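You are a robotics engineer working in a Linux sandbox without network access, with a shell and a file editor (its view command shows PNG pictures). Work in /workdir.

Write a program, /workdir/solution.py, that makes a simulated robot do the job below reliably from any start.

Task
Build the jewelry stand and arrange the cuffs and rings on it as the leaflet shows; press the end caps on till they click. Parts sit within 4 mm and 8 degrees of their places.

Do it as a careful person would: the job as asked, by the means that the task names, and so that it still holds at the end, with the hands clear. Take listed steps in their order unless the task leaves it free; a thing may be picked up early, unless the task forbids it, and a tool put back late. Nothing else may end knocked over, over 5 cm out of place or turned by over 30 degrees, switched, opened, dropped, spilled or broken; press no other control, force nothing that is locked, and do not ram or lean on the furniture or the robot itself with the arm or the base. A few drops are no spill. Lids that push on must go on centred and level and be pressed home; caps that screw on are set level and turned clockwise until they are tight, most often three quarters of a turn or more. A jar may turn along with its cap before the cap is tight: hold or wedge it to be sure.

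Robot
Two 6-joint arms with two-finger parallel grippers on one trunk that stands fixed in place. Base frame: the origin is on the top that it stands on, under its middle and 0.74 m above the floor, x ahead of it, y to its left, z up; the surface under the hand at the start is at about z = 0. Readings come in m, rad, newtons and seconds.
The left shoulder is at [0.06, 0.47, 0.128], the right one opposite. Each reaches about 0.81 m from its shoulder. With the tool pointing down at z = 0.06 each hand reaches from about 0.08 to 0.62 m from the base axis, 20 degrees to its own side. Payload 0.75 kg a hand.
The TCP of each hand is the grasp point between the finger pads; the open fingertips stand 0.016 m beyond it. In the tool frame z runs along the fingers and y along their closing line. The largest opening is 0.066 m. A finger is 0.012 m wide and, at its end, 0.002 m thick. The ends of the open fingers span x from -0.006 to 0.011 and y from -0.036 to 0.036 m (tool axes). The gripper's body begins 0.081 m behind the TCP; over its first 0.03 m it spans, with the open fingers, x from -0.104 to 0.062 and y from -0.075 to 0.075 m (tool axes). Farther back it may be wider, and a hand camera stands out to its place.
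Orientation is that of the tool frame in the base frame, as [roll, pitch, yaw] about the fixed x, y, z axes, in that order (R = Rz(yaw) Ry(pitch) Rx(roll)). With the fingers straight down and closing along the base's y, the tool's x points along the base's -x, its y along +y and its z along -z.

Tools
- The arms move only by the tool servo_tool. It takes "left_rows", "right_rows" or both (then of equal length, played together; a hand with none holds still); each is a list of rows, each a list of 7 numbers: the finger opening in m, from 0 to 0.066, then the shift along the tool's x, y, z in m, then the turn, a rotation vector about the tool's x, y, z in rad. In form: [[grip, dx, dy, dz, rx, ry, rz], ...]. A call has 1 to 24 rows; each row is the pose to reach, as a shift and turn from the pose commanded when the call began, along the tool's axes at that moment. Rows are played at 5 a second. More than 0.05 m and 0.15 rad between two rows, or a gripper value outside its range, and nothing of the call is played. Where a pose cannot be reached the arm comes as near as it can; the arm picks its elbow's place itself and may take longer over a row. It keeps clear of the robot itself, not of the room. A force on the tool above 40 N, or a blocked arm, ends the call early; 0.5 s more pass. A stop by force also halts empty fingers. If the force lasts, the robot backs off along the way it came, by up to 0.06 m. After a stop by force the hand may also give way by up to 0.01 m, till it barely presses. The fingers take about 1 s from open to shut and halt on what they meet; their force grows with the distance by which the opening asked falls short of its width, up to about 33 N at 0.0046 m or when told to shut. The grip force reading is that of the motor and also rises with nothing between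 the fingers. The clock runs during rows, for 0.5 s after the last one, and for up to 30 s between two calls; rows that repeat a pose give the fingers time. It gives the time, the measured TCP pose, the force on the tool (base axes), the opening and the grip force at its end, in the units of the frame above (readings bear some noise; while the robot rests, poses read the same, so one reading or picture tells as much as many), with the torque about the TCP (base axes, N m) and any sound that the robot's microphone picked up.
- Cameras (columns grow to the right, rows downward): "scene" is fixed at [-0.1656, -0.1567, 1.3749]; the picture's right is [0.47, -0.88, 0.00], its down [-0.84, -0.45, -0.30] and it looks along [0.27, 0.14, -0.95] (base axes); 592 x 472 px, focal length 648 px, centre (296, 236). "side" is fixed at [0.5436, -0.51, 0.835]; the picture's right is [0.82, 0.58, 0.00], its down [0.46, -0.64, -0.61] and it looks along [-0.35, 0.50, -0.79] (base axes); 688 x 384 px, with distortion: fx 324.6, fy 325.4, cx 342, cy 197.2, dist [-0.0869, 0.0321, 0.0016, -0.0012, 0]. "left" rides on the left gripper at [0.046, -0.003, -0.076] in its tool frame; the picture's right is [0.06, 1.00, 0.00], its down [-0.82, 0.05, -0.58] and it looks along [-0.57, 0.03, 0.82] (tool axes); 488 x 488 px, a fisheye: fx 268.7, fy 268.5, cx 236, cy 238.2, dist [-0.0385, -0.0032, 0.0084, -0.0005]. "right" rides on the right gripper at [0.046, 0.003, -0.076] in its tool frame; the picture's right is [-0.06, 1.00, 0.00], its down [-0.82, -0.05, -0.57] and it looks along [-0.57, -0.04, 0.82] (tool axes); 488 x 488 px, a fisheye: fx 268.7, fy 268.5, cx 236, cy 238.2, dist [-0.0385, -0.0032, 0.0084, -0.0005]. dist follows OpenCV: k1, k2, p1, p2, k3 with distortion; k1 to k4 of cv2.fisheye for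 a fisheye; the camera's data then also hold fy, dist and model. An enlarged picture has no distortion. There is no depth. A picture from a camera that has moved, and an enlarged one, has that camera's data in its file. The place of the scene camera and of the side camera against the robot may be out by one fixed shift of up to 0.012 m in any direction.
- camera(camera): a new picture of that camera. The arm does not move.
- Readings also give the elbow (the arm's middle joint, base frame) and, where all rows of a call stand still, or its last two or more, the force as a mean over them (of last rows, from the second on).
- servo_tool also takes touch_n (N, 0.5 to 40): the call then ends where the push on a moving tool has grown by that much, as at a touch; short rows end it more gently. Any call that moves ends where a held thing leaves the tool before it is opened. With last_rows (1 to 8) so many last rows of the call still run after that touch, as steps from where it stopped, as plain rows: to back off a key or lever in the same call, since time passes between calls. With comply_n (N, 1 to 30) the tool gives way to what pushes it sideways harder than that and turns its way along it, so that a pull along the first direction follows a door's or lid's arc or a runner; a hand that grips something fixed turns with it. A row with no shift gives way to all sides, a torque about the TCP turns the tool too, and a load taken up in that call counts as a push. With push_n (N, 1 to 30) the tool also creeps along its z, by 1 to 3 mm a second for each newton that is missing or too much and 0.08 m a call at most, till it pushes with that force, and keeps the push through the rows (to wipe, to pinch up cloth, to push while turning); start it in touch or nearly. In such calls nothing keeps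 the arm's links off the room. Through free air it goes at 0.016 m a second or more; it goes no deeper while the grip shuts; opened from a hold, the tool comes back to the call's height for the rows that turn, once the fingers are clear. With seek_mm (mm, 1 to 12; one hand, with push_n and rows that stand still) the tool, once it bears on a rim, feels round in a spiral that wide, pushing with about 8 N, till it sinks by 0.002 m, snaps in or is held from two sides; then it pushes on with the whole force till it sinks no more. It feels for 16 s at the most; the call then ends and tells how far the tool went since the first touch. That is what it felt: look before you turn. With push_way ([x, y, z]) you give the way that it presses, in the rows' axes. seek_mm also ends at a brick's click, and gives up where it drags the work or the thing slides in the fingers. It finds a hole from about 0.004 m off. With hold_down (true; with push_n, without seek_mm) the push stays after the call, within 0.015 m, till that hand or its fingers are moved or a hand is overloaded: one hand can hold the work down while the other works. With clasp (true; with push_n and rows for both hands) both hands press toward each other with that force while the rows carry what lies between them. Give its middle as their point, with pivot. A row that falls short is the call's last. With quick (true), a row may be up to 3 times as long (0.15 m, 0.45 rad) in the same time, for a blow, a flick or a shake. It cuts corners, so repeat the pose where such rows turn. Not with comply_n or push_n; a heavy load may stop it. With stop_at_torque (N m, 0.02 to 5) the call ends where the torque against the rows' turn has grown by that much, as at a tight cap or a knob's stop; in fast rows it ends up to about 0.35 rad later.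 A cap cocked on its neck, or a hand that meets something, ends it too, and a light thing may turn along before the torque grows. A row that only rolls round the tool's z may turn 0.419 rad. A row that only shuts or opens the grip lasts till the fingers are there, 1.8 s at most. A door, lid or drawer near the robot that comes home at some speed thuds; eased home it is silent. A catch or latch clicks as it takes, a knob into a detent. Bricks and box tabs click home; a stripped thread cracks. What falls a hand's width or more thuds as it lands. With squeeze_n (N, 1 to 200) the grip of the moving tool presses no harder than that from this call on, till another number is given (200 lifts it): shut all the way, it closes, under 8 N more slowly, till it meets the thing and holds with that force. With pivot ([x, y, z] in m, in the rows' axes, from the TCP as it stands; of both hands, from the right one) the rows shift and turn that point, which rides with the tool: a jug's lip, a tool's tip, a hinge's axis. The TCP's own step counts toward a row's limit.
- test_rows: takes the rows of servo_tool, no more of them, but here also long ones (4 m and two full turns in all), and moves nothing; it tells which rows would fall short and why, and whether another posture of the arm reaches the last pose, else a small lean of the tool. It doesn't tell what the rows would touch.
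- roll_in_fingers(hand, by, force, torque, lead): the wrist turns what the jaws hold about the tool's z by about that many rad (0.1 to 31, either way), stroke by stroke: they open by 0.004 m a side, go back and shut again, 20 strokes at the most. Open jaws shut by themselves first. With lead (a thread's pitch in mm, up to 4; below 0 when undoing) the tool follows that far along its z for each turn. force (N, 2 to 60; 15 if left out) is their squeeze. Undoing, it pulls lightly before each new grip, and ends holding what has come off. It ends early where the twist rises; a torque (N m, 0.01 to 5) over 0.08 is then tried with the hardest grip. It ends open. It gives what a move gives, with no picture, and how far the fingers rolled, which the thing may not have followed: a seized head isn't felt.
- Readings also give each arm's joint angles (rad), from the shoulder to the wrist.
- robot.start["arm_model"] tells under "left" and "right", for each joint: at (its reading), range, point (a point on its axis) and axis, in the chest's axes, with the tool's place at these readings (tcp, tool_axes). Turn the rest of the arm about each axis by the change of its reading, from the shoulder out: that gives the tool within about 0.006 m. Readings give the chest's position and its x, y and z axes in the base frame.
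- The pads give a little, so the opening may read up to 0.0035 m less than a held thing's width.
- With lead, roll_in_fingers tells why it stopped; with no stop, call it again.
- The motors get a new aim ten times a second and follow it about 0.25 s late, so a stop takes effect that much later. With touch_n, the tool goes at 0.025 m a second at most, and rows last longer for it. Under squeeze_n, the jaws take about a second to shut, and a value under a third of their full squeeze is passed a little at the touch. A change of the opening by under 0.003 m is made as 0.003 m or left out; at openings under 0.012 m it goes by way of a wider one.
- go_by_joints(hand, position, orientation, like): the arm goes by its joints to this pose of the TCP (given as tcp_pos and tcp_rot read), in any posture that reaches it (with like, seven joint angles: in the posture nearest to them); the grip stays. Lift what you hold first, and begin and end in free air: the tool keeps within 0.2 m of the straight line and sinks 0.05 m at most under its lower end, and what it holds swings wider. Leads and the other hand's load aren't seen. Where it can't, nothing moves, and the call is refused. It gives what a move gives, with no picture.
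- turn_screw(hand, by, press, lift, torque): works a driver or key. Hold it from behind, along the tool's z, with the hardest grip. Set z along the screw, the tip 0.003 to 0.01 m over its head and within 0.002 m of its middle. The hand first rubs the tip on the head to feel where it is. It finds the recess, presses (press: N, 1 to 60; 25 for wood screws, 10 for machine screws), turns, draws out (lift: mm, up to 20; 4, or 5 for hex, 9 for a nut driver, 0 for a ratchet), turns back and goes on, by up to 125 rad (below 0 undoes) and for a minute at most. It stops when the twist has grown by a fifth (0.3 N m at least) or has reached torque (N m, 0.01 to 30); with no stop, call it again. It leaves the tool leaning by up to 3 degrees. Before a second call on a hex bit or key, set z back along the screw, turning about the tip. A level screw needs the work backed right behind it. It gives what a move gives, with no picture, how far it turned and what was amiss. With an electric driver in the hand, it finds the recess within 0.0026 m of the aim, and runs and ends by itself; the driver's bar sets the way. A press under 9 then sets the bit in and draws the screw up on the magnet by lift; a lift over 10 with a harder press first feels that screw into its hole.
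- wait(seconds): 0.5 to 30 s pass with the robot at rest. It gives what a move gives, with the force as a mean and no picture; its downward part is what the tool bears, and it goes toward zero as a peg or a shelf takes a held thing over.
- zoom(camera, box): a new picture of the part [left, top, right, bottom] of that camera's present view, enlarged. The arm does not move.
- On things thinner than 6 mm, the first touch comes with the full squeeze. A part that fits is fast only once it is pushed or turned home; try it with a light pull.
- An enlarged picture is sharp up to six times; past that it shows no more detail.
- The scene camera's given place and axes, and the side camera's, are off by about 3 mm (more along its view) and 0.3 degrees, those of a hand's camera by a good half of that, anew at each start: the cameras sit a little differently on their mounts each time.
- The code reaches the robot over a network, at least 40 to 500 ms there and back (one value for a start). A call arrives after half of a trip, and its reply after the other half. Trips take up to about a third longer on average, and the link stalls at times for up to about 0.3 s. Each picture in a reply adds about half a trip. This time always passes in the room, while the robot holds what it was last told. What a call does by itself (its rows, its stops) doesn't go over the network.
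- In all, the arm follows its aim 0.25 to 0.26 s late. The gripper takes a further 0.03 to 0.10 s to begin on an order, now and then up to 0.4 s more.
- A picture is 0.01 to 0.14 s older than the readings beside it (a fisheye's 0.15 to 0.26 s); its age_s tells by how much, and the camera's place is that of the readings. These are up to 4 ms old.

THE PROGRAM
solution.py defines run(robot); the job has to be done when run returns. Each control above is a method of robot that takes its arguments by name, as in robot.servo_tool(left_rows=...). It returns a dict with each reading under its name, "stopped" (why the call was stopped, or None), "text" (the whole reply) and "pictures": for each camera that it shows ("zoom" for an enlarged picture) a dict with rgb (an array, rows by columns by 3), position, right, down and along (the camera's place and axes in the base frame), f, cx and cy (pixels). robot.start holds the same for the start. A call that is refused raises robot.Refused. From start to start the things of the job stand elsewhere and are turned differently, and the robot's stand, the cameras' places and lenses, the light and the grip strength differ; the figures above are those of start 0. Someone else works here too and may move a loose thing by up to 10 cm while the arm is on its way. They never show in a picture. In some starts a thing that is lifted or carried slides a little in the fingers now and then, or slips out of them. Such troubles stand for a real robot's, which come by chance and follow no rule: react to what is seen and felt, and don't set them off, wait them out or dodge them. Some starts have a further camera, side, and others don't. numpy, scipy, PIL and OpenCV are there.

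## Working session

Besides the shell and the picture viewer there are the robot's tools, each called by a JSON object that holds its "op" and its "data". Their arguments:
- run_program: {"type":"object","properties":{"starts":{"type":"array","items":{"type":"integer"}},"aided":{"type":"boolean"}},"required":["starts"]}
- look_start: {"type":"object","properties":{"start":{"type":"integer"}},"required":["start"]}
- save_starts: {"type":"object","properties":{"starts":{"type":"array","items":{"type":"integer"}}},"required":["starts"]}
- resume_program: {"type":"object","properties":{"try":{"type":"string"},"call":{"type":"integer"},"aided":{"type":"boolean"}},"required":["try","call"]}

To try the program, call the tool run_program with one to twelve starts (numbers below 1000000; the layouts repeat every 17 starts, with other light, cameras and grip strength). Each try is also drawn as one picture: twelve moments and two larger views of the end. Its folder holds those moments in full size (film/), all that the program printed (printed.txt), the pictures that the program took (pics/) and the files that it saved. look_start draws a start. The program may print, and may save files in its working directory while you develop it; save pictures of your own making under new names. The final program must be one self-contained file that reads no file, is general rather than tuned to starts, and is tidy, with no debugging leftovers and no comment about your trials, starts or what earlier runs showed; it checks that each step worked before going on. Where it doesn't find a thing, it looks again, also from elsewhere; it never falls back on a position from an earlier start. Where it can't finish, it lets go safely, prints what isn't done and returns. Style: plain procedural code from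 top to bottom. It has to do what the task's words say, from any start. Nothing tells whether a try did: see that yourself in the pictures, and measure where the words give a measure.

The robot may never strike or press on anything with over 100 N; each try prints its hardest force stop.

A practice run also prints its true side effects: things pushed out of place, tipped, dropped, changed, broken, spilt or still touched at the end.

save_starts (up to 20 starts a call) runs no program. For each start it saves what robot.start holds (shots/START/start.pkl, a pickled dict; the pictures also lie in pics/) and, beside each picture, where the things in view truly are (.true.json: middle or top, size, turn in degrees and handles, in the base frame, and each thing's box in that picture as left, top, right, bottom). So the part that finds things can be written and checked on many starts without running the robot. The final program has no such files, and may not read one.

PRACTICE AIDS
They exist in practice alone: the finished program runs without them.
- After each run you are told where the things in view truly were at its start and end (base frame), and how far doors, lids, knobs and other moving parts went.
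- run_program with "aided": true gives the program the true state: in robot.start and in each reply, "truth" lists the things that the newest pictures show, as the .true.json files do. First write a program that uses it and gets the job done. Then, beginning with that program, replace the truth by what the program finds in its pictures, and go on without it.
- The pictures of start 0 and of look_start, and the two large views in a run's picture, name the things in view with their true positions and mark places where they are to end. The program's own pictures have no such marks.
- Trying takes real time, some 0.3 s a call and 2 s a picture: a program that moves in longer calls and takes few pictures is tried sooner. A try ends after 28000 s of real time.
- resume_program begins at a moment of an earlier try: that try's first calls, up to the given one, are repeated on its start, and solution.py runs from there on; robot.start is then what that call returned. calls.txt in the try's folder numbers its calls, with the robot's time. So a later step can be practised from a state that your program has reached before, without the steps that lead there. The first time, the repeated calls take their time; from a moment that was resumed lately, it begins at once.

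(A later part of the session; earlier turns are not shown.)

```bash
cd /workdir && cat src/c_vision.py
```

```text
# ----------------------------------------------------------------------------------------- vision

LYING = spread((1, 1, 0.4), (0.7, 0.7, 2.5))
LEVEL = spread((1, 1, 0.1), (0.2, 0.2, 2.5))
SEATED = spread((0.8, 0.8, 0.3), (0.6, 0.6, 2))
HANGING = spread((2, 1, 1), (0.3, 0.3, 2.5))
LOOSE = spread((3, 3, 2), 4)


def make_view(picture, T):
    """A picture prepared for measuring, taken by a camera at pose T."""
    rgb = picture["rgb"].astype(np.float32)
    view = dict(T=T, doubt=spread(0.2, 0.02), f=np.array([picture["f"], picture.get("fy", picture["f"])]), rgb=rgb,
                centre=np.array([picture["cx"], picture["cy"]]) - 0.5,
                fisheye=picture["dist"] if picture.get("model") == "fisheye" else None,
                tone=cv2.GaussianBlur(np.sqrt(rgb + 10), (0, 0), 0.7), free=np.zeros(rgb.shape[:2], np.uint8))
    view["free"][2:-2, 2:-2] = 1
    if view["fisheye"] is not None:
        rows, columns = np.indices(rgb.shape[:2])
        view["free"] &= np.hypot(columns - view["centre"][0], rows - view["centre"][1]) < 0.94 * picture["f"]
    view["light"] = light_on_mat(view)
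    return view


def camera_pose(picture):
    axes = np.column_stack([picture["right"], picture["down"], picture["along"]])
    return pose(picture["position"], Rotation.from_matrix(axes).as_matrix())


def project(view, points):
    d = (points - view["T"][:3, 3]) @ view["T"][:3, :3]
    if view["fisheye"] is None:
        return d[..., :2] / np.maximum(d[..., 2:], MM) * view["f"] + view["centre"]
    r = norm(d[..., :2], axis=-1, keepdims=True) + 1e-12
    angle = np.minimum(np.arctan2(r, d[..., 2:]), 1.5)
    angle = angle * np.polyval([*view["fisheye"][::-1], 1], angle ** 2)
    return d[..., :2] * angle / r * view["f"] + view["centre"]


def pixel_size(view, point):
    """Metres that a pixel spans at this point."""
    ray = point - view["T"][:3, 3]
    return (norm(ray) if view["fisheye"] is not None else ray @ view["T"][:3, 2]) / view["f"][0]


def sample(image, pixels, mode=cv2.INTER_LINEAR):
    grid = pixels.astype(np.float32).reshape(len(pixels), -1, 2)
    return cv2.remap(image, grid, None, mode).reshape(pixels.shape[:-1] + image.shape[2:])


def in_view(view, points):
    return sample(view["free"], project(view, points), cv2.INTER_NEAREST) > 0 if len(points) else np.zeros(0, bool)


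def cover(view, image, points, rim=1):
    """Clears the pixels that the convex hull of some points takes up."""
    corners = cv2.convexHull(np.clip(project(view, points), -9000, 9000).astype(np.int32))
    cv2.fillConvexPoly(image, corners, 0)
    cv2.polylines(image, [corners], True, 0, rim)


def edge_frames(view, points, along):
    """For bits of edge: their pixels, tangents and lengths, and how a shift moves each across itself."""
    pixels = project(view, points)
    slopes = np.stack([(project(view, points + 1e-5 * axis) - pixels) / 1e-5 for axis in np.eye(3)], 1)
    spans = (slopes * along[..., None]).sum(1)
    return pixels, unit(spans), norm(spans, axis=1), dot(slopes, (unit(spans)[:, ::-1] * [-1, 1])[:, None])


def contrast_across(view, pixels, tangents, reach):
    scan = pixels[:, None] + np.arange(-reach - 1, reach + 2)[:, None] * (tangents[:, ::-1] * [-1, 1])[:, None]
    tone = sum(sample(view["tone"], scan + shift * tangents[:, None]) for shift in (-1.5, 0, 1.5)) / 3
    free = sample(view["free"], scan, cv2.INTER_NEAREST)
    return norm(tone[:, 2:] - tone[:, :-2], axis=2) * free[:, 2:] * free[:, :-2]


def nearest_edges(contrast, expected, width):
    """For each profile, the offset of the best edge near the expected one, and its weight (0 to 1)."""
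    before, here, after = contrast[:, :-2], contrast[:, 1:-1], contrast[:, 2:]
    peak = (here > before) & (here >= after) & (before > 0) & (after > 0)
    offsets = np.arange(here.shape[1]) - here.shape[1] // 2
    offsets = offsets + peak * 0.5 * (before - after) / np.minimum(before - 2 * here + after, -1e-9)
    weights = peak * here ** 2 / (here ** 2 + 0.6) * np.exp(-0.5 * ((offsets - expected[:, None]) / width) ** 2)
    best = np.arange(len(here)), weights.argmax(1)
    return offsets[best], weights[best]


def fit(view, shape, guess, covariance, blockers=()):
    """Moves a shape from the guess till its edges lie on those of the picture.

    Gives the pose, its covariance, the share of its visible edges that were found (support), that share
    in the direction where it is least (weakest), and the length of the visible edges.
    """
    T, stiffness, reach = guess, inv(covariance), None
    while reach != 4:
        points, along, _ = outline(shape, T, view["T"][:3, 3], blockers)
        seen = in_view(view, points)
        if seen.sum() < 8:
            return dict(pose=guess, covariance=covariance, support=0.0, weakest=0.0, length=0.0)
        pixels, tangents, spans, slopes = edge_frames(view, points[seen], along[seen])
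        J = np.c_[slopes, np.cross(points[seen] - T[:3, 3], slopes)]
        spans = spans / np.maximum(np.maximum(1 - cdist(pixels, pixels) / 4, 0) @ np.minimum(spans, 4) / 4, 1)
        shares = np.minimum(spans, 6) / np.minimum(spans, 6).sum()
        reach = max(4, int(reach / 2.5)) if reach else int(np.clip(3 * np.sqrt(dot(J @ covariance, J) @ shares), 5, 60))
        contrast = contrast_across(view, pixels, tangents, reach)
        back, step = step_to(T, guess), np.zeros(6)
        if reach > 5:
            reward = cv2.GaussianBlur(contrast ** 2 / (contrast ** 2 + 1.5), (0, 1), reach / 14)
            cloud = inv(stiffness + J.T @ (J * shares[:, None]) * 9 / reach ** 2)
            for _ in range(7):
                trials = np.r_[[step], RANDOM.multivariate_normal(step, cloud, 500, method="cholesky")]
                offsets = np.clip(np.rint(trials @ J.T).astype(int) + reach, 0, 2 * reach)
                scores = 60 * reward[np.arange(len(J)), offsets] @ shares
                best = trials[np.argsort(dot((trials - back) @ stiffness, trials - back) / 2 - scores)[:20]]
                step, cloud = best[0], 0.3 * cloud + 0.9 * np.cov(best.T)
        trust = shares * min(300, spans.sum() / 2)
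        for width in (2.0, 1.5, 1.0, 1.0):
            offsets, weights = nearest_edges(contrast, J @ step, width)
            information = stiffness + J.T @ (J * (trust * weights)[:, None])
            step = np.linalg.solve(information, stiffness @ back + J.T @ (trust * weights * offsets))
        T = moved(T, step)
    sectors = shares * (tangents @ rot(2, np.arange(8) * np.pi / 8)[:, :2, 0].T).T ** 6
    return dict(pose=T, covariance=inv(information), support=weights @ shares,
                weakest=((sectors @ weights + 0.02 * weights @ shares) / (sectors.sum(1) + 0.02)).min(),
                length=spans.sum() * pixel_size(view, T[:3, 3]))


def onto_level(view, pixels, height):
    """Where the rays of pixels meet a level plane."""
    d = (np.asarray(pixels, float) - view["centre"]) / view["f"]
    if view["fisheye"] is not None:
        r = angle = norm(d, axis=-1, keepdims=True) + 1e-9
        for _ in range(4):
            angle = r / np.polyval([*view["fisheye"][::-1], 1], angle ** 2)
        d = d * np.tan(np.minimum(angle, 1.5)) / r
    rays = np.concatenate([d, np.ones_like(d[..., :1])], -1) @ view["T"][:3, :3].T
    return view["T"][:3, 3] + rays * (height - view["T"][2, 3]) / np.minimum(rays[..., 2:], -1e-6)


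def hue_of(rgb):
    log = np.log(rgb + 12)
    return np.stack([log[..., 0] - log[..., 1], (log[..., 0] + log[..., 1]) / 2 - log[..., 2]], -1)


def light_on_mat(view):
    """How bright the mat is, or would be, in this picture, and the colour cast that it shows."""
    rows, columns = np.nonzero(view["free"][::12, ::12])
    places, rgb = onto_level(view, np.c_[columns, rows] * 12, 5 * MM), view["rgb"][rows * 12, columns * 12]
    height = ground_height(places)
    near = (height < 10 * MM) & (places[:, 0] < 0.12) & (places[:, 0] > -0.4) & (np.abs(places[:, 1]) < 0.5)
    mat = near & (height > 0)
    level = np.median((rgb.mean(1) / np.where(mat, 1, 2.3))[near]) if near.sum() > 20 else 75.0
    cast = 0.75 * (np.median(hue_of(rgb[mat]), 0) - MAT_HUE) if mat.sum() > 20 else 0 * MAT_HUE
    return level, np.clip(cast, -0.2, 0.2)


def likeness(rgb, colour, light):
    """How well each pixel matches a colour (0 to 1) in the light of a view."""
    (path, width, (low, high)), (level, cast) = COLOURS[colour], light
    hue, squares = hue_of(rgb) - cast, []
    for a, b in zip(np.float32(path[:-1]), np.float32(path[1:])):
        share = np.clip((hue - a) @ (b - a) / ((b - a) @ (b - a)), 0, 1)
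        squares.append(((hue - a - share[..., None] * (b - a)) ** 2).sum(-1))
    bright = rgb.mean(-1) / level + 0.01
    off = np.log(np.clip(bright, low, high) / bright) / 0.2
    match = np.exp(-0.5 * (np.min(squares, 0) / width ** 2 + off ** 2))
    return np.maximum(match, 0.6 * (rgb[..., 1] > 240)) if colour in ("gold", "silver") else match


def edge_maps(tone):
    """For eight directions of the normal: how surely an edge runs there (0 to 1)."""
    gx, gy = cv2.Sobel(tone, -1, 1, 0) / 4, cv2.Sobel(tone, -1, 0, 1) / 4
    xx, xy, yy = dot(gx, gx), dot(gx, gy), dot(gy, gy)
    maps = []
    for angle in np.arange(8) * np.pi / 8:
        excess = np.maximum((xx - yy) * np.cos(2 * angle) + 2 * xy * np.sin(2 * angle), 0)
        maps.append(cv2.GaussianBlur(excess ** 2 / ((excess + 1.5) * (xx + yy + 0.01)), (0, 0), 1.0))
    return np.array(maps, np.float32)


def edge_bins(view, points, along):
    spans = project(view, points + along / 2) - project(view, points - along / 2)
    return np.rint(np.arctan2(spans[:, 0], -spans[:, 1]) * 8 / np.pi).astype(int) % 8, norm(spans, axis=1)


def skin_and_margin(view, shape, T, points, outward, blockers=()):
    """Pixels on the shape, and pixels just outside its silhouette."""
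    eye, rim = view["T"][:3, 3], norm(outward, axis=1) > 0
    skin = apply(T, shape["skin"])
    skin = skin[(dot(shape["skin_normals"] @ T[:3, :3].T, unit(eye - skin)) > 0.2) & unhidden(skin, eye, blockers)]
    rays = unit(points[rim] - eye)
    away = unit(outward[rim] - rays * dot(rays, outward[rim])[:, None])
    return project(view, skin), project(view, points[rim] + 2.5 * MM * away)


def sweep(view, part, centre, span):
    """Tries every way that the part can lie within span of a place; gives the best ways and poses."""
    shape, eye = part["shape"], view["T"][:3, 3]
    cell = max(0.7 * MM, shape["radius"] / 40)
    scale = max(1.0, cell / pixel_size(view, centre))
    slide = int(span / pixel_size(view, centre) / scale) + 1
    half = slide + int(1.5 * shape["radius"] / pixel_size(view, centre) / scale) + 6
    middle = project(view, centre)
    size = int(round(2 * half * scale))
    grid = middle + (np.indices((size, size)).transpose(2, 1, 0) + 0.5 - size / 2)
    rgb, free = [cv2.resize(sample(view[key], grid).astype(np.float32), (2 * half, 2 * half),
                            interpolation=cv2.INTER_AREA) for key in ("rgb", "free")]
    free = cv2.erode(free, np.ones((5, 5))) > 0.99
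    maps = np.r_[edge_maps(np.sqrt(rgb + 10)), [likeness(rgb, part["colour"], view["light"])]] * free
    windows = np.lib.stride_tricks.sliding_window_view(maps.astype(np.float32), (2 * slide, 2 * slide), (1, 2))

    def gather(layers, pixels):
        index = np.clip(np.rint((pixels - middle) / scale).astype(int) + half - slide, 0, 2 * (half - slide))
        return windows[layers, index[:, 1], index[:, 0]].mean(0) if len(index) else 0

    found = []
    for way, (R, turn, pitch) in enumerate(part["lies"]):
        for heading in np.arange(0, turn, pitch) * DEG:
            T = set_down(shape, pose(centre, rot(2, heading) @ R), ground_height(centre))
            T[:3, 3] = onto_level(view, middle, T[2, 3])
            points, along, outward = outline(shape, T, eye)
            bins, spans = edge_bins(view, points, along)
            weights = np.cumsum(spans * np.where(norm(outward, axis=1) > 0, 1, 0.5))
            pick = np.searchsorted(weights, (np.arange(70) + 0.5) / 70 * weights[-1])
            skin, margin = skin_and_margin(view, shape, T, points[pick], outward[pick])
            score = gather(bins[pick], project(view, points[pick]))
            score = score + 0.4 * gather(8, skin[:30]) - 0.25 * gather(8, margin[::2])
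            row, column = np.unravel_index(score.argmax(), score.shape)
            T[:3, 3] = onto_level(view, middle + (np.array([column, row]) + 0.5 - slide) * scale, T[2, 3])
            found.append((score.max(), way, T))
    found.sort(key=lambda entry: -entry[0])
    ways = [entry[1] for entry in found]
    return [(way, T) for rank, (score, way, T) in enumerate(found)
            if (rank < 2 or way not in ways[:rank]) and score > 0.75 * found[0][0]]


def refit(view, part, guess, slack, blockers):
    """A fit with its merit (how sure it is, 0 to 1) and its gain (how much of the picture it explains)."""
    shape = part["shape"]
    result = fit(view, shape, guess, slack + carried(view["doubt"], guess[:3, 3]), blockers)
    points, _, outward = outline(shape, result["pose"], view["T"][:3, 3], blockers)
    matches = []
    for pixels in skin_and_margin(view, shape, result["pose"], points, outward, blockers):
        pixels = pixels[sample(view["free"], pixels, cv2.INTER_NEAREST) > 0] if len(pixels) else pixels
        matches.append(likeness(sample(view["rgb"], pixels), part["colour"], view["light"]).mean()
                       if len(pixels) else 0.0)
    colour = 0.3 + 0.7 * matches[0] - 0.2 * matches[1]
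    support = (result["support"] + result["weakest"]) / 2
    shown = in_view(view, points).sum() / max(len(points), 1)
    return dict(result, merit=support * colour * shown * result["length"] / (result["length"] + shape["radius"]),
                gain=(support - 0.3) * np.sqrt(result["length"]) * colour)


def fits_lying(view, part, T, blockers):
    """Fits of a part that lies near T: one for each way in which it may rest on the steps of the ground."""
    shape, guesses, results = part["shape"], [], []
    heights = np.unique(ground_height(apply(T, shape["points"] * 1.2)))

    def resting(T, guess, inset):
        for _ in range(2):
            guess[:3, 3] = onto_level(view, project(view, T[:3, 3]), guess[2, 3])
            guess = settled(shape, guess, inset * MM) if inset else guess
        return guess

    for height, inset in [(height, inset) for inset in (0, 1, -2)[:2 * len(heights) - 1] for height in heights]:
        guess = resting(T, set_down(shape, T, height), inset)
        if all(np.abs(guess - other)[2] @ [1, 1, 1, 30] > 0.06 for other in guesses):
            result = refit(view, part, guess, spread((2, 2, 0.4), (0.6, 0.6, 6)), blockers)
            if inset:
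                result = refit(view, part, resting(result["pose"], result["pose"].copy(), inset), LYING, blockers)
            if inset or len(heights) == 1 or is_borne(shape, result["pose"]):
                guesses.append(guess)
                results.append(result)
    return results


def edge_evidence(view, shape, T, blockers):
    """The length in mm of the shape's visible edges that the view bears out, less that of the others."""
    points, along, _ = outline(shape, T, view["T"][:3, 3], blockers)
    seen = in_view(view, points)
    if seen.sum() < 3:
        return 0.0
    pixels, tangents, spans, _ = edge_frames(view, points[seen], along[seen])
    weights = nearest_edges(contrast_across(view, pixels, tangents, 6), 0 * spans, 2)[1]
    return (2 * weights - 1) @ spans * pixel_size(view, T[:3, 3]) / MM


def unexplained_edges(view, known):
    """Edge strength all over the picture, without the fixture and the parts that are known."""
    tone = view["tone"]
    strength = dot(*[cv2.Sobel(tone, -1, 1, 0) / 4] * 2) + dot(*[cv2.Sobel(tone, -1, 0, 1) / 4] * 2)
    strength = strength / (strength + 3) * cv2.erode(view["free"], np.ones((5, 5)))
    pixels = np.indices(strength[::4, ::4].shape).transpose(1, 2, 0)[..., ::-1] * 4
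    places = onto_level(view, pixels, 15 * MM)
    rims = np.min([np.abs(distance((T, size * [1, 1, 9]), places)) for T, size in GROUND], 0) < 9 * MM
    weight = np.where(rims | (ground_height(places) > 20 * MM), 0.4, 1.0)
    strength *= cv2.resize(weight, strength.shape[::-1], interpolation=cv2.INTER_NEAREST)
    for part in known:
        cover(view, strength, apply(part["pose"], part["shape"]["points"] * 1.05), 5)
    return strength


def is_taken(part, T, others):
    """Whether another part lies at T."""
    points = apply(T, part["shape"]["points"][::5])
    return any((distance(obstacle, points) < 0.5 * MM).mean() > 0.2 for other in others for obstacle in hull(other))


def odds(part, T):
    """How readily a pose is believed: less where a find came to nothing, or where only a fall would leave it."""
    letdowns = sum(norm(T[:3, 3] - place) < 10 * MM for place in part["ruled out"])
    upside_down = T[2, 2] < -0.7 and part["kind"] not in ("bar", "ring")
    return 0.7 ** (letdowns + (upside_down and not part["fallen"]))


def search(view, parts, least):
    """Looks all over a picture for the parts whose pose isn't known, and notes those of enough merit."""
    known = [part for part in parts if part["pose"] is not None]
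    edges = unexplained_edges(view, known)
    small = cv2.resize(view["rgb"], None, fx=0.5, fy=0.5, interpolation=cv2.INTER_AREA)
    for part in [part for part in parts if part["pose"] is None]:
        radius, blockers = part["shape"]["radius"], blockers_of(known)
        results = [refit(view, part, T, SEATED, blockers) for T in part["pockets"] if not is_taken(part, T, known)]
        results = [dict(result, gain=2 * result["gain"]) for result in results]
        match = likeness(small, part["colour"], view["light"])
        evidence = match * cv2.resize(cv2.dilate(edges, np.ones((3, 3))), match.shape[::-1])
        size = radius / pixel_size(view, onto_level(view, np.array(edges.shape[::-1]) / 2, 0)) / 2
        evidence = cv2.GaussianBlur(evidence, (0, 0), 0.6 * size)
        strongest = evidence.max()
        for _ in range(14):
            row, column = np.unravel_index(evidence.argmax(), evidence.shape)
            if evidence[row, column] <= strongest * (0.7 if any(r["merit"] > 0.45 for r in results) else 0.12):
                break
            cv2.circle(evidence, (int(column), int(row)), int(1.3 * size) + 1, 0, -1)
            centre = onto_level(view, [2 * column + 0.5, 2 * row + 0.5], 9 * MM + min(radius / 2, 20 * MM))
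            for way, T in sweep(view, part, centre, 0.8 * radius + 3 * MM):
                for result in fits_lying(view, part, T, blockers):
                    belief = odds(part, result["pose"]) * (0.75 if ground_height(result["pose"][:3, 3]) > 20 * MM else 1)
                    if not is_taken(part, result["pose"], known):
                        results.append(dict(result, merit=result["merit"] * belief,
                                            gain=result["gain"] * belief * (0.85 if way else 1)))
        enough = max([least] + [0.7 * result["merit"] for result in results])
        results = [result for result in results if result["merit"] > enough]
        if results:
            best = max(results, key=lambda result: result["gain"])
            part.update(pose=best["pose"], merit=best["merit"])
            known.append(part)
            cover(view, edges, apply(part["pose"], part["shape"]["points"] * 1.05), 5)


def stitch(whole, zooms, T):
    """One large view from enlarged pictures of the same fixed camera."""
    scale = np.median([zoom["f"] for zoom in zooms]) / whole["f"]
    base = cv2.resize(whole["rgb"].astype(np.float32), None, fx=scale, fy=scale, interpolation=cv2.INTER_LINEAR)
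    total, weight = base * 1e-3, np.full(base.shape[:2], 1e-3, np.float32)
    for zoom in zooms:
        k = scale * whole["f"] / zoom["f"]
        shift = [scale * whole[c] - 0.5 - k * (zoom[c] - 0.5) for c in ("cx", "cy")]
        rows, columns = np.indices(zoom["rgb"].shape[:2])
        inset = np.minimum(np.minimum(rows, rows[::-1]), np.minimum(columns, columns[:, ::-1]))
        layers = np.dstack([zoom["rgb"], np.minimum(inset, 20)]).astype(np.float32)
        layers = cv2.warpAffine(layers, np.c_[k * np.eye(2), shift], base.shape[1::-1], flags=cv2.INTER_LINEAR)
        inner = layers[..., 3] > 10
        total += layers[..., :3] * layers[..., 3:] * (base[inner].mean(0) / layers[inner][:, :3].mean(0))
        weight += layers[..., 3]
    x, y, width, height = cv2.boundingRect((weight > 0.5).astype(np.uint8))
    box = np.s_[y:y + height, x:x + width]
    return make_view(dict(rgb=np.minimum(total / weight[..., None], 255)[box], f=scale * whole["f"],
                          cx=scale * whole["cx"] - x, cy=scale * whole["cy"] - y), T)
```

```bash
cd /workdir && cat src/d_arm.py src/e_plan.py
```

```text
# --------------------------------------------------------------------------------------- the arms

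class Setback(Exception):
    """A step went wrong in a way that calls for a new look and a new try."""


SHOULDERS = dict(left=at(60, 470, 128), right=at(60, -470, 128))
TRUNK = [solid(0, 0, 15, (50, 15)), solid(-40, 0, 300, (28, 300), rot(1, -8 * DEG)),
         solid(60, 470, 60, (105, 60)), solid(60, -470, 60, (105, 60))]
READING_SIGNS = dict(left=np.array([-1, 1, 1, -1, 1, -1]), right=np.ones(6))
UPPER_ARM, FOREARM, HAND = np.array([0.05955, 0, 0.3]), 0.3, 0.1997
LOWEST, HIGHEST = np.array([-3.0, -1.7, 0.42, -3.0, 0.14, -3.0]), np.array([3.0, 1.19, 3.05, 3.0, 2.17, 3.0])
WIDE_OPEN = 66 * MM

# How a joint trails its command: by a sag and, against its way, by a band of friction. Both are
# given at no load (rad) and for each N m. STILL is the least change that a reading shows for sure.
SAG = np.array([(0, -2.5, 0, 0, 2, 0), (0, -2.1, -3.2, -8, -8, 0)]) * 1e-3
BAND = np.array([(5.5, 4, 9, 2, 4, 5), (0, 1.1, 0, 0, 0, 0)]) * 1e-3
STILL = np.array([0.7, 0.7, 0.9, 2, 1.5, 3]) * 1e-3
STIFFNESS = np.array([43, 265, 227, 10, 37, 10])

# What parts the true tool from the one that is read: the shoulder's pose, the joints' zeros, their
# give under load, and a rest that holds only near one posture.
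USUAL_LOAD = np.array([0, 6, 3.5, 0, 0, 0])
REST = spread(0.9, 0.2)
ERRORS = np.diag(np.r_[np.array([9, 9, 3, 5, 5, 8, 15, 15, 40, 45, 45, 45, 0.1, 2, 15, 20, 20, 10]) ** 2 * 1e-6,
                       np.diag(REST)])

# The hand in the tool's frame: the finger on the +y side when shut, and the body.
FINGER_SLICES = [lattice((back, front, 3 + (z < -5)), (inner, outer, 2), (z, z, 1))
                 for z, back, front, inner, outer in (
                     (15.35, -1.5, 8.2, 0, 2.3), (11, -3, 9, 0.4, 4.3), (5, -5.1, 10.2, 1, 7.2),
                     (-3, -7.9, 11.8, 1.8, 10.9), (-13, -11.4, 13.7, 2.8, 15.6), (-25, -15.5, 16.1, 4, 21.3),
                     (-40, -20.2, 19.6, 5.5, 26.2), (-60, -25, 26, 7.5, 27), (-75, -21, 21, 7.5, 30))]
FINGER = np.concatenate(FINGER_SLICES[:-1])
FINGER_EDGES = [[(-2.2, 0.2, 13.45), (-19.8, 5.1, -35.3)], [(-0.1, 0, 15.35), (6.7, 0, 15.35)],
                [(8.5, 2.9, 13.85), (14.35, 15.15, -14.85)]]
BODY = np.r_[lattice((-22, 22, 3), (-75, 75, 9), (-111, -78, 2)), lattice((35, 62, 2), (-14, 14, 3), (-100, -66, 2)),
             lattice((-104, -45, 4), (-24, 24, 3), (-150, -81, 3)), lattice((-32, 32, 2), (-35, 35, 3), (-200, -130, 3))]
BALL = np.r_[np.eye(3), -np.eye(3)]
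TIPS, TIP_CORNER = np.array([(3.3, 0, 15.35), (7.4, 0, 15.35)]) * MM


def chain(q):
    """The joints' axes, a point on each, and the tool's pose, in the shoulder's frame."""
    R, axes = np.eye(3), []
    for joint, axis in enumerate((2, 1, 1, 2, 1, 2)):
        R = R @ rot(axis, q[..., joint])
        axes.append(R[..., axis])
        if joint == 1:
            elbow = R @ UPPER_ARM
    wrist = elbow + FOREARM * axes[3]
    points = np.stack([0 * elbow, 0 * elbow, elbow, wrist, wrist, wrist], -2)
    return np.stack(axes, -2), points, pose(wrist + HAND * axes[5], R)


def arm_angles(outward, upward):
    """Shoulder and elbow angles that put the wrist at this place; NaN where it is out of reach."""
    length, offset = norm(UPPER_ARM), np.arctan2(UPPER_ARM[0], UPPER_ARM[2])
    cosine = (outward ** 2 + upward ** 2 - length ** 2 - FOREARM ** 2) / (2 * length * FOREARM)
    bend = np.arccos(np.where(np.abs(cosine) < 1, cosine, np.nan))
    lean = np.arctan2(outward, upward) - np.arctan2(FOREARM * np.sin(bend), length + FOREARM * np.cos(bend))
    return lean - offset, bend + offset


def inverse(T):
    """Joint angles for a tool pose in the shoulder's frame."""
    wrist = T[..., :3, 3] - HAND * T[..., :3, 2]
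    waist = np.arctan2(wrist[..., 1], wrist[..., 0])
    shoulder, elbow = arm_angles(np.hypot(wrist[..., 0], wrist[..., 1]), wrist[..., 2])
    R = np.swapaxes(rot(2, waist) @ rot(1, shoulder + elbow), -1, -2) @ T[..., :3, :3]
    return np.stack([waist, shoulder, elbow, np.arctan2(R[..., 1, 2], R[..., 0, 2]),
                     np.arccos(np.clip(R[..., 2, 2], -1, 1)), np.arctan2(R[..., 2, 1], -R[..., 2, 0])], -1)


def loads(q):
    """The torques of the arm's own weight."""
    axes, points, T = chain(q)
    elbow, wrist = points[..., 2, :], points[..., 3, :]
    masses = (0.8, elbow / 2, 2), (0.7, (elbow + wrist) / 2, 3), (0.8, wrist + T[..., :3, :3] @ [-0.01, 0, 0.08], 6)
    return sum(dot(axes, np.cross(centre[..., None, :] - points, -9.81 * mass * Z)) * (np.arange(6) < joints)
               for mass, centre, joints in masses)


def true_tool(arm, q=None, errors=None):
    """Where the tool truly is at a reading of the joints."""
    q, e = arm["q"] if q is None else q, arm["errors"] if errors is None else errors
    q = q + e[..., 6:12] + e[..., 12:18] * (loads(q) - USUAL_LOAD)
    return moved(moved(arm["shoulder"], e[..., :6]) @ chain(q)[2], e[..., 18:])


def joints_for(arm, T):
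    """The reading of the joints at which the tool truly is at T."""
    e = arm["errors"]
    q = inverse(inv(moved(arm["shoulder"], e[:6])) @ moved(T, -e[18:])) - e[6:12]
    return q - e[12:18] * (loads(q) - USUAL_LOAD)


def fingers(opening):
    finger = FINGER + Y * opening / 2
    return finger, finger * [1, -1, 1]


def links(arm, q):
    """Points round the top of the upper arm and the forearm."""
    q = q + arm["errors"][6:12]
    points = chain(q)[1]
    line = points[..., 2:3, :] + np.linspace(0, 1, 5)[:, None] * (points[..., 3:4, :] - points[..., 2:3, :])
    corner = rot(2, q[..., 0]) @ rot(1, q[..., 1]) @ (UPPER_ARM * Z)
    around = np.concatenate([corner[..., None, :], line], -2)[..., None, :] + 42 * MM * BALL
    return apply(moved(arm["shoulder"], arm["errors"][:6]), around.reshape(q.shape[:-1] + (6 * len(BALL), 3)))


def note(arm, reply):
    """Keeps the readings of a reply."""
    hand = arm["hand"]
    T = pose(reply[hand + "_tcp_pos"], Rotation.from_euler("xyz", reply[hand + "_tcp_rot"]).as_matrix())
    arm.update(q=inverse(inv(SHOULDERS[hand]) @ T), opening=reply[hand + "_opening"],
               force=norm(reply[hand + "_contact_force"]))
    arm["clicked"] = arm.get("clicked") or any(sound in reply["text"] for sound in ("snap", "click"))
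    return reply


def go_by_joints(arm, q):
    """Moves freely to a command of the joints; after it, the commanded pose is known for sure."""
    T = SHOULDERS[arm["hand"]] @ chain(q)[2]
    note(arm, arm["robot"].go_by_joints(hand=arm["hand"], position=T[:3, 3].tolist(),
                                        orientation=Rotation.from_matrix(T[:3, :3]).as_euler("xyz").tolist(),
                                        like=np.insert(q * READING_SIGNS[arm["hand"]], 2, 0).tolist()))
    arm.update(command=q, adrift=False)


def in_rows(corners, shift, turn):
    """Joint angles along a path of corners, so close that the tool keeps to these steps."""
    rows = []
    for a, b in zip(corners[:-1], corners[1:]):
        T = chain(np.linspace(a, b, 5))[2]
        turns = Rotation.from_matrix(T[1:, :3, :3] @ np.swapaxes(T[:-1, :3, :3], 1, 2)).magnitude()
        count = 4 * max(norm(np.diff(T[:, :3, 3], axis=0), axis=1).max() / shift, turns.max() / turn)
        rows += list(np.linspace(a, b, int(count) + 2)[1:])
    return np.array(rows)


def play(arm, commands):
    """Sends joint commands as rows."""
    commands = in_rows([arm["command"], *commands], 46 * MM, 0.14)
    for batch in np.array_split(commands, 1 + (len(commands) - 1) // 24):
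        steps = inv(chain(arm["command"])[2]) @ chain(batch)[2]
        rows = np.c_[np.full(len(batch), arm["grip"]), steps[:, :3, 3], Rotation.from_matrix(steps[:, :3, :3]).as_rotvec()]
        reply = note(arm, arm["robot"].servo_tool(**{arm["hand"] + "_rows": rows.tolist()}))
        arm["command"] = batch[-1]
        if reply["stopped"]:
            arm.update(command=arm["q"], adrift=True)
            raise Setback(f"the {arm['hand']} arm was stopped: {reply['stopped']}")


def set_grip(arm, opening):
    arm["grip"] = float(np.clip(opening, 0, WIDE_OPEN))
    play(arm, [arm["command"]] * 2)


def at_rest(arm, q):
    """The command that holds the joints at q, in the middle of their bands of friction."""
    return q + SAG[0] + SAG[1] * loads(q) + arm["sag"]


def friction(arm, q):
    return (BAND[0] + BAND[1] * np.abs(loads(q))) * arm["band"]


def drive(arm, path, learn=True):
    """Runs through readings of the joints, one a row, and leads each joint by its sag and friction."""
    if not ((path > LOWEST - 0.03) & (path < HIGHEST + 0.03)).all():
        raise Setback("a pose is out of reach")
    ways = np.clip((path - np.r_[[arm["q"]] * 3, path][:-3]) / STILL, -1, 1)
    leading = at_rest(arm, path) + ways * friction(arm, path)
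    play(arm, [*leading, leading[-1], at_rest(arm, path[-1])])
    miss = path[-1] - arm["q"]
    if learn and np.abs(miss).max() > 0.03:
        arm["adrift"] = True
    elif learn:
        arm["sag"] = arm["sag"] + 0.35 * miss
        arm["band"] = np.clip(arm["band"] + 0.2 * miss * ways[-1] / friction(arm, path[-1]), 0.4, 2.5)


def glide(arm, T, learn=True):
    """Moves the tool in a straight line, and eases off at the end."""
    now = true_tool(arm)
    step = step_to(now, T)
    count = int(max(norm(step[:3]) / (9 * MM), norm(step[3:]) / 0.05)) + 1
    path = joints_for(arm, moved(now, np.sin(np.linspace(0, np.pi / 2, count + 1))[1:, None] * step))
    drive(arm, arm["q"] + (path - arm["q"] + np.pi) % (2 * np.pi) - np.pi, learn)


def align(arm, T, focus, across, upward):
    """Brings the tool to T, till a point that rides with it is within these distances of its place."""
    for _ in range(7):
        miss = apply(true_tool(arm), focus) - apply(T, focus)
        if norm(miss[:2]) < across and abs(miss[2]) < upward and norm(step_to(true_tool(arm), T)[3:]) < DEG:
            break
        glide(arm, T)
        if arm["force"] > 13 and norm(step_to(true_tool(arm), T)[:3]) > 3 * MM:
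            raise Setback(f"the {arm['hand']} hand has met something")


# --------------------------------------------------------------------------------------- planning

HOVER, MARGIN = 22 * MM, 9 * MM


def obstacles_of(cell, but=None):
    return cell["fixed"] + [obstacle for part in cell["parts"] if part is not but and part["pose"] is not None
                            for obstacle in hull(part)]


def gaps(arm, q, T, opening, obstacles, load=np.zeros((0, 3))):
    """Least distances of postures from each obstacle; they count for less the farther from the tips."""
    hand = np.concatenate([*fingers(opening), BODY, load])
    points = np.concatenate([apply(T, hand), links(arm, q)], -2)
    scales = np.r_[1 + np.maximum(TIPS[2] - hand[:, 2], 0) / (70 * MM), np.full(points.shape[-2] - len(hand), 4)]
    squares, result = dot(points, points), []
    for obstacle in obstacles:
        centre, distances = obstacle[0][:3, 3], np.full(points.shape[:-1], np.inf)
        near = squares - 2 * points @ centre + centre @ centre < (norm(obstacle[1]) + 50 * MM) ** 2
        distances[near] = distance(obstacle, points[near])
        result.append((distances / scales).min(-1))
    return np.stack(result, -1)


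def strain(q):
    """Cost of a posture: it grows near the joints' limits and as the arm stretches."""
    room = np.nan_to_num(np.minimum(q - LOWEST, HIGHEST - q))
    cost = ((np.array([0.1, 0.1, 0.3, 0.1, 0.2, 0.15]) / np.maximum(room, 1e-6)) ** 2).sum(-1) + 0.1 * q[..., 3] ** 2
    return np.where(room.min(-1) > 0.08, cost, np.inf)


def lifted(q, height, pull=0.0):
    """The posture q with the tool at least at this height over the table, and drawn in by pull."""
    _, points, T = chain(q)
    upward = points[3, 2] + max(0, height - T[2, 3] - SHOULDERS["left"][2, 3])
    outward = min(norm(points[3, :2]) - pull, np.sqrt(max(0.58, norm(points[3])) ** 2 - upward ** 2))
    shoulder, elbow = arm_angles(outward, upward)
    return np.r_[q[0], shoulder, elbow, q[3], np.clip(q[4] + q[1] + q[2] - shoulder - elbow, 0.25, 2.1), q[5]]


def travel(arm, goal):
    """Goes to a posture by the shortest route that keeps well clear of everything."""
    if arm["adrift"]:
        arm["sag"] = np.zeros(6)
        go_by_joints(arm, at_rest(arm, arm["q"]))
    part = arm["held"]
    load = apply(part["in hand"], part["shape"]["skin"]) if part else np.zeros((0, 3))
    obstacles, routes = [solid(0, 0, 0, (900, 900, 50))] + obstacles_of(arm["cell"], part), []
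    usual = [[(height, 0), (height, pull), (height, 0)]
             for height in (0.0, 0.12, 0.16, 0.2, 0.25, 0.32) for pull in (0, 0.07, 0.16)]
    for count, (first, middle, last) in enumerate([*usual, *RANDOM.uniform((0, -0.12), (0.32, 0.1), (250, 3, 2))]):
        a, b = lifted(arm["q"], *first), lifted(goal, *last)
        corners = np.array([arm["q"], a, lifted((a + b) / 2, *middle), b, goal])
        if ((corners > LOWEST - 0.03) & (corners < HIGHEST + 0.03)).all():
            path = np.r_[corners[:1], in_rows(corners, 26 * MM, 0.11)]
            gap = gaps(arm, path, true_tool(arm, path), arm["opening"], obstacles, load)
            if (gap >= np.minimum(gap[0], 0.5 * MM) - 1e-6)[:, 1:].all():
                routes.append((len(path) + (np.maximum(24 * MM - gap, 0) ** 2).sum() / (7 * MM) ** 2, path))
        if count >= len(usual) and len(routes) > 5:
            break
    if not routes:
        raise Setback("no free route")
    path = min(routes, key=lambda route: route[0])[1]
    end = len(path) - 1
    times = np.unique(np.clip(np.r_[0.3, np.arange(0.8, end - 1), end - 0.9, end - 0.4, end - 0.1, end], 0.1, end))
    drive(arm, np.stack([np.interp(times, np.arange(end + 1), joint) for joint in path.T], 1))


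def parking(arm):
    return inverse(pose((0.22, 0, 0.2), DOWN))


def park(arm):
    if np.abs(arm["q"] - parking(arm)).max() > 0.1:
        travel(arm, parking(arm))


def make_way(arm):
    for other in arm["cell"]["arms"]:
        if other is not arm:
            park(other)


def grasps_of(kind):
    """The ways to hold a kind of part: the tool's poses in the part's frame, the widths, and the costs."""
    grasps = []
    for axis, width, height, depths in kind["holds"]:
        for rank, depth in enumerate(depths):
            for pitch in np.arange(-180, 180, 10) * DEG:
                for half in HALF_TURN:
                    R = rot(2, np.pi / 2 * (axis == "x")) @ rot(1, pitch) @ DOWN @ half
                    grasps.append((pose(Z * height * MM - R @ (TIPS - Z * depth * MM), R), width * MM, 0.8 * rank))
    return [np.array(column) for column in zip(*grasps)]


def clearing_height(part, T, tools):
    """How far tools must rise till their tips are above the part at T."""
    top = apply(T, part["shape"]["points"])[:, 2].max()
    return top + 5 * MM - (tools[..., 2, :3] @ TIPS + tools[..., 2, 3]) + 5 * MM * np.abs(tools[..., 2, 0])


def grasp_costs(arm, part, T, entry, wanted=True):
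    """For each wanted grasp of the part at T: the cost of coming down to it, and the best tool pose."""
    poses, widths, _ = part["grasps"]
    tools = T @ pose(R=part["same"]) @ poses[:, None]
    tilts = np.arccos(np.clip(-tools[..., 2, 2], -1, 1))
    index = np.nonzero(np.reshape(wanted, (-1, 1)) & (tilts < 63 * DEG) & (np.abs(tools[..., 2, 1]) < 0.65))
    costs = np.full(tilts.shape, np.inf)
    if len(index[0]):
        heights = np.maximum(clearing_height(part, T, tools[index]), entry + 4 * MM) + HOVER
        stops = raised(tools[index][:, None], heights[:, None] * [0, 0.15, 0.4, 1])
        q = joints_for(arm, stops.reshape(-1, 4, 4)).reshape(-1, 4, 6)
        cost = (strain(q[:, 0]) + strain(q[:, 3])) / 2 + (tilts[index] / (40 * DEG)) ** 2 + 9 * tools[index][:, 2, 1] ** 2
        cost[np.abs(q[:, 0] - q[:, 3]).max(1) > 1] = np.inf
        obstacles = obstacles_of(arm["cell"], part) + hull(part, T)
        for width in np.unique(widths):
            rows = np.flatnonzero((cost < 12) & (widths[index[0]] == width))
            for batch in np.array_split(rows, 1 + len(rows) // 200):
                gap = gaps(arm, q[batch], stops[batch], min(width + MARGIN, WIDE_OPEN), obstacles).min(1)
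                cost[batch] += np.where(gap > 0.5 * MM, (1.6 * MM / gap) ** 2, np.inf).sum(-1)
        costs[index] = np.where(cost < 12, cost, np.inf)
    return costs.min(1), tools[np.arange(len(tools)), costs.argmin(1)]


def best_move(arm, part, taking, target):
    """The cheapest way for an arm to bring a part to a target, given the costs of taking it."""
    putting = grasp_costs(arm, part, target["pose"], target["entry"], np.isfinite(taking[0]))
    costs = taking[0] + putting[0] + part["grasps"][2]
    best = costs.argmin()
    return dict(cost=costs[best], arm=arm, part=part, target=target, take=taking[1][best], put=putting[1][best],
                width=part["grasps"][1][best])


def move_as_held(arm, targets):
    """The cheapest way to bring the held part to one of some targets, as it now sits in the fingers."""
    part = arm["held"]
    held = dict(part, grasps=(inv(part["in hand"])[None], np.array([arm["opening"]]), np.zeros(1)))
    moves = [best_move(arm, held, (np.zeros(1), np.zeros((1, 4, 4))), target) for target in targets]
    return dict(min(moves, key=lambda move: move["cost"]), part=part)


def free_spots(cell, part):
    """Level places with room for the part, those that both arms reach best first."""
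    spots = apply(cell["base"], lattice((130, 300, 18), (-250, 250, 51), (0, 0, 1)))
    spots[:, 2] = ground_height(spots) + 8 * MM
    walls = [(T, size * [1, 1, 20]) for T, size in GROUND] + obstacles_of(cell, part)[len(GROUND) + 1:]
    room = np.min([np.abs(distance(wall, spots)) for wall in walls], 0) - part["shape"]["radius"]
    costs = norm((spots - cell["base"][:3, 3] - [0.2, 0, 0])[:, :2], axis=1) + 4 * np.maximum(35 * MM - room, 0)
    chosen = []
    for spot in spots[np.argsort(costs)]:
        if len(chosen) < 3 and spot[2] < 20 * MM and all(norm(spot - other) > 60 * MM for other in chosen):
            chosen.append(spot)
    return chosen


def resting_places(cell, part):
    """Targets on the table where the part can be put down, in all the ways that it can lie."""
    for spot in free_spots(cell, part):
        for R, turn, _ in sorted(part["lies"], key=lambda lie: -lie[0][2, 2]):
            for heading in np.arange(0, turn, 45) * DEG:
                T = set_down(part["shape"], pose(spot, rot(2, heading) @ R), ground_height(spot))
                yield dict(pose=T, entry=0.0, parents=[], seat=False)


def takings_of(cell, parts):
    """For each part and each arm, the costs of all the ways to take the part."""
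    return [(arm, part, grasp_costs(arm, part, part["pose"], 0)) for part in parts for arm in cell["arms"]]


def plan(cell, parts, seat):
    """The next move toward a seat: straight there if that is easy, else to a place where it gets easier."""
    takings = takings_of(cell, parts)
    best = min((best_move(*taking, seat) for taking in takings), key=lambda move: move["cost"])
    if best["cost"] > 10:
        _, part, _ = min(takings, key=lambda taking: taking[2][0].min())
        takings = [taking for taking in takings if taking[1] is part]
        puttings = [(arm, part, grasp_costs(arm, part, seat["pose"], seat["entry"])) for arm in cell["arms"]]
        for target in resting_places(cell, part):
            move = min((best_move(*taking, target) for taking in takings), key=lambda move: move["cost"])
            if move["cost"] + 5 < best["cost"]:
                onward = min(best_move(*putting, target)["cost"] for putting in puttings)
                move["cost"] += 2 + min(onward, 40 - 10 * nearest_alike(part, target["pose"], seat["pose"])[2, 2])
                best = min(best, move, key=lambda move: move["cost"])
            if best["cost"] < 13:
                break
    return best if np.isfinite(best["cost"]) else clearing_move(cell, part)


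def clearing_move(cell, part):
    """A move that takes a close neighbour of a part away to a free spot, if there is one."""
    def gap_to(other):
        return min(distance(obstacle, apply(part["pose"], part["shape"]["skin"])).min() for obstacle in hull(other))

    others = [other for other in cell["parts"] if other is not part and other["pose"] is not None and not other["seat"]]
    for other in sorted((other for other in others if gap_to(other) < 50 * MM), key=gap_to):
        takings = takings_of(cell, [other])
        for target in resting_places(cell, other):
            move = min((best_move(*taking, target) for taking in takings), key=lambda move: move["cost"])
            if np.isfinite(move["cost"]):
                return move
    return None


def vantages(arm, point, ahead, aside=0.05):
    """Postures that have a point this far ahead of the hand and in its camera's sight, all round the tool's axis."""
    outward = np.arctan2(*(point - arm["shoulder"][:3, 3])[1::-1])
    R = rot(2, outward) @ rot(1, -np.array([5, 20, 35])[:, None] * DEG) @ ROUND[::2] @ DOWN
    T = pose(point - R @ [-aside, 0, ahead], R).reshape(-1, 4, 4)
    q = joints_for(arm, T)
    q, T = q[strain(q) < 2], T[strain(q) < 2]
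    q = q[gaps(arm, q, T, WIDE_OPEN, obstacles_of(arm["cell"])).min(1) > 20 * MM]
    return q[np.argsort(q[:, 5])]
```

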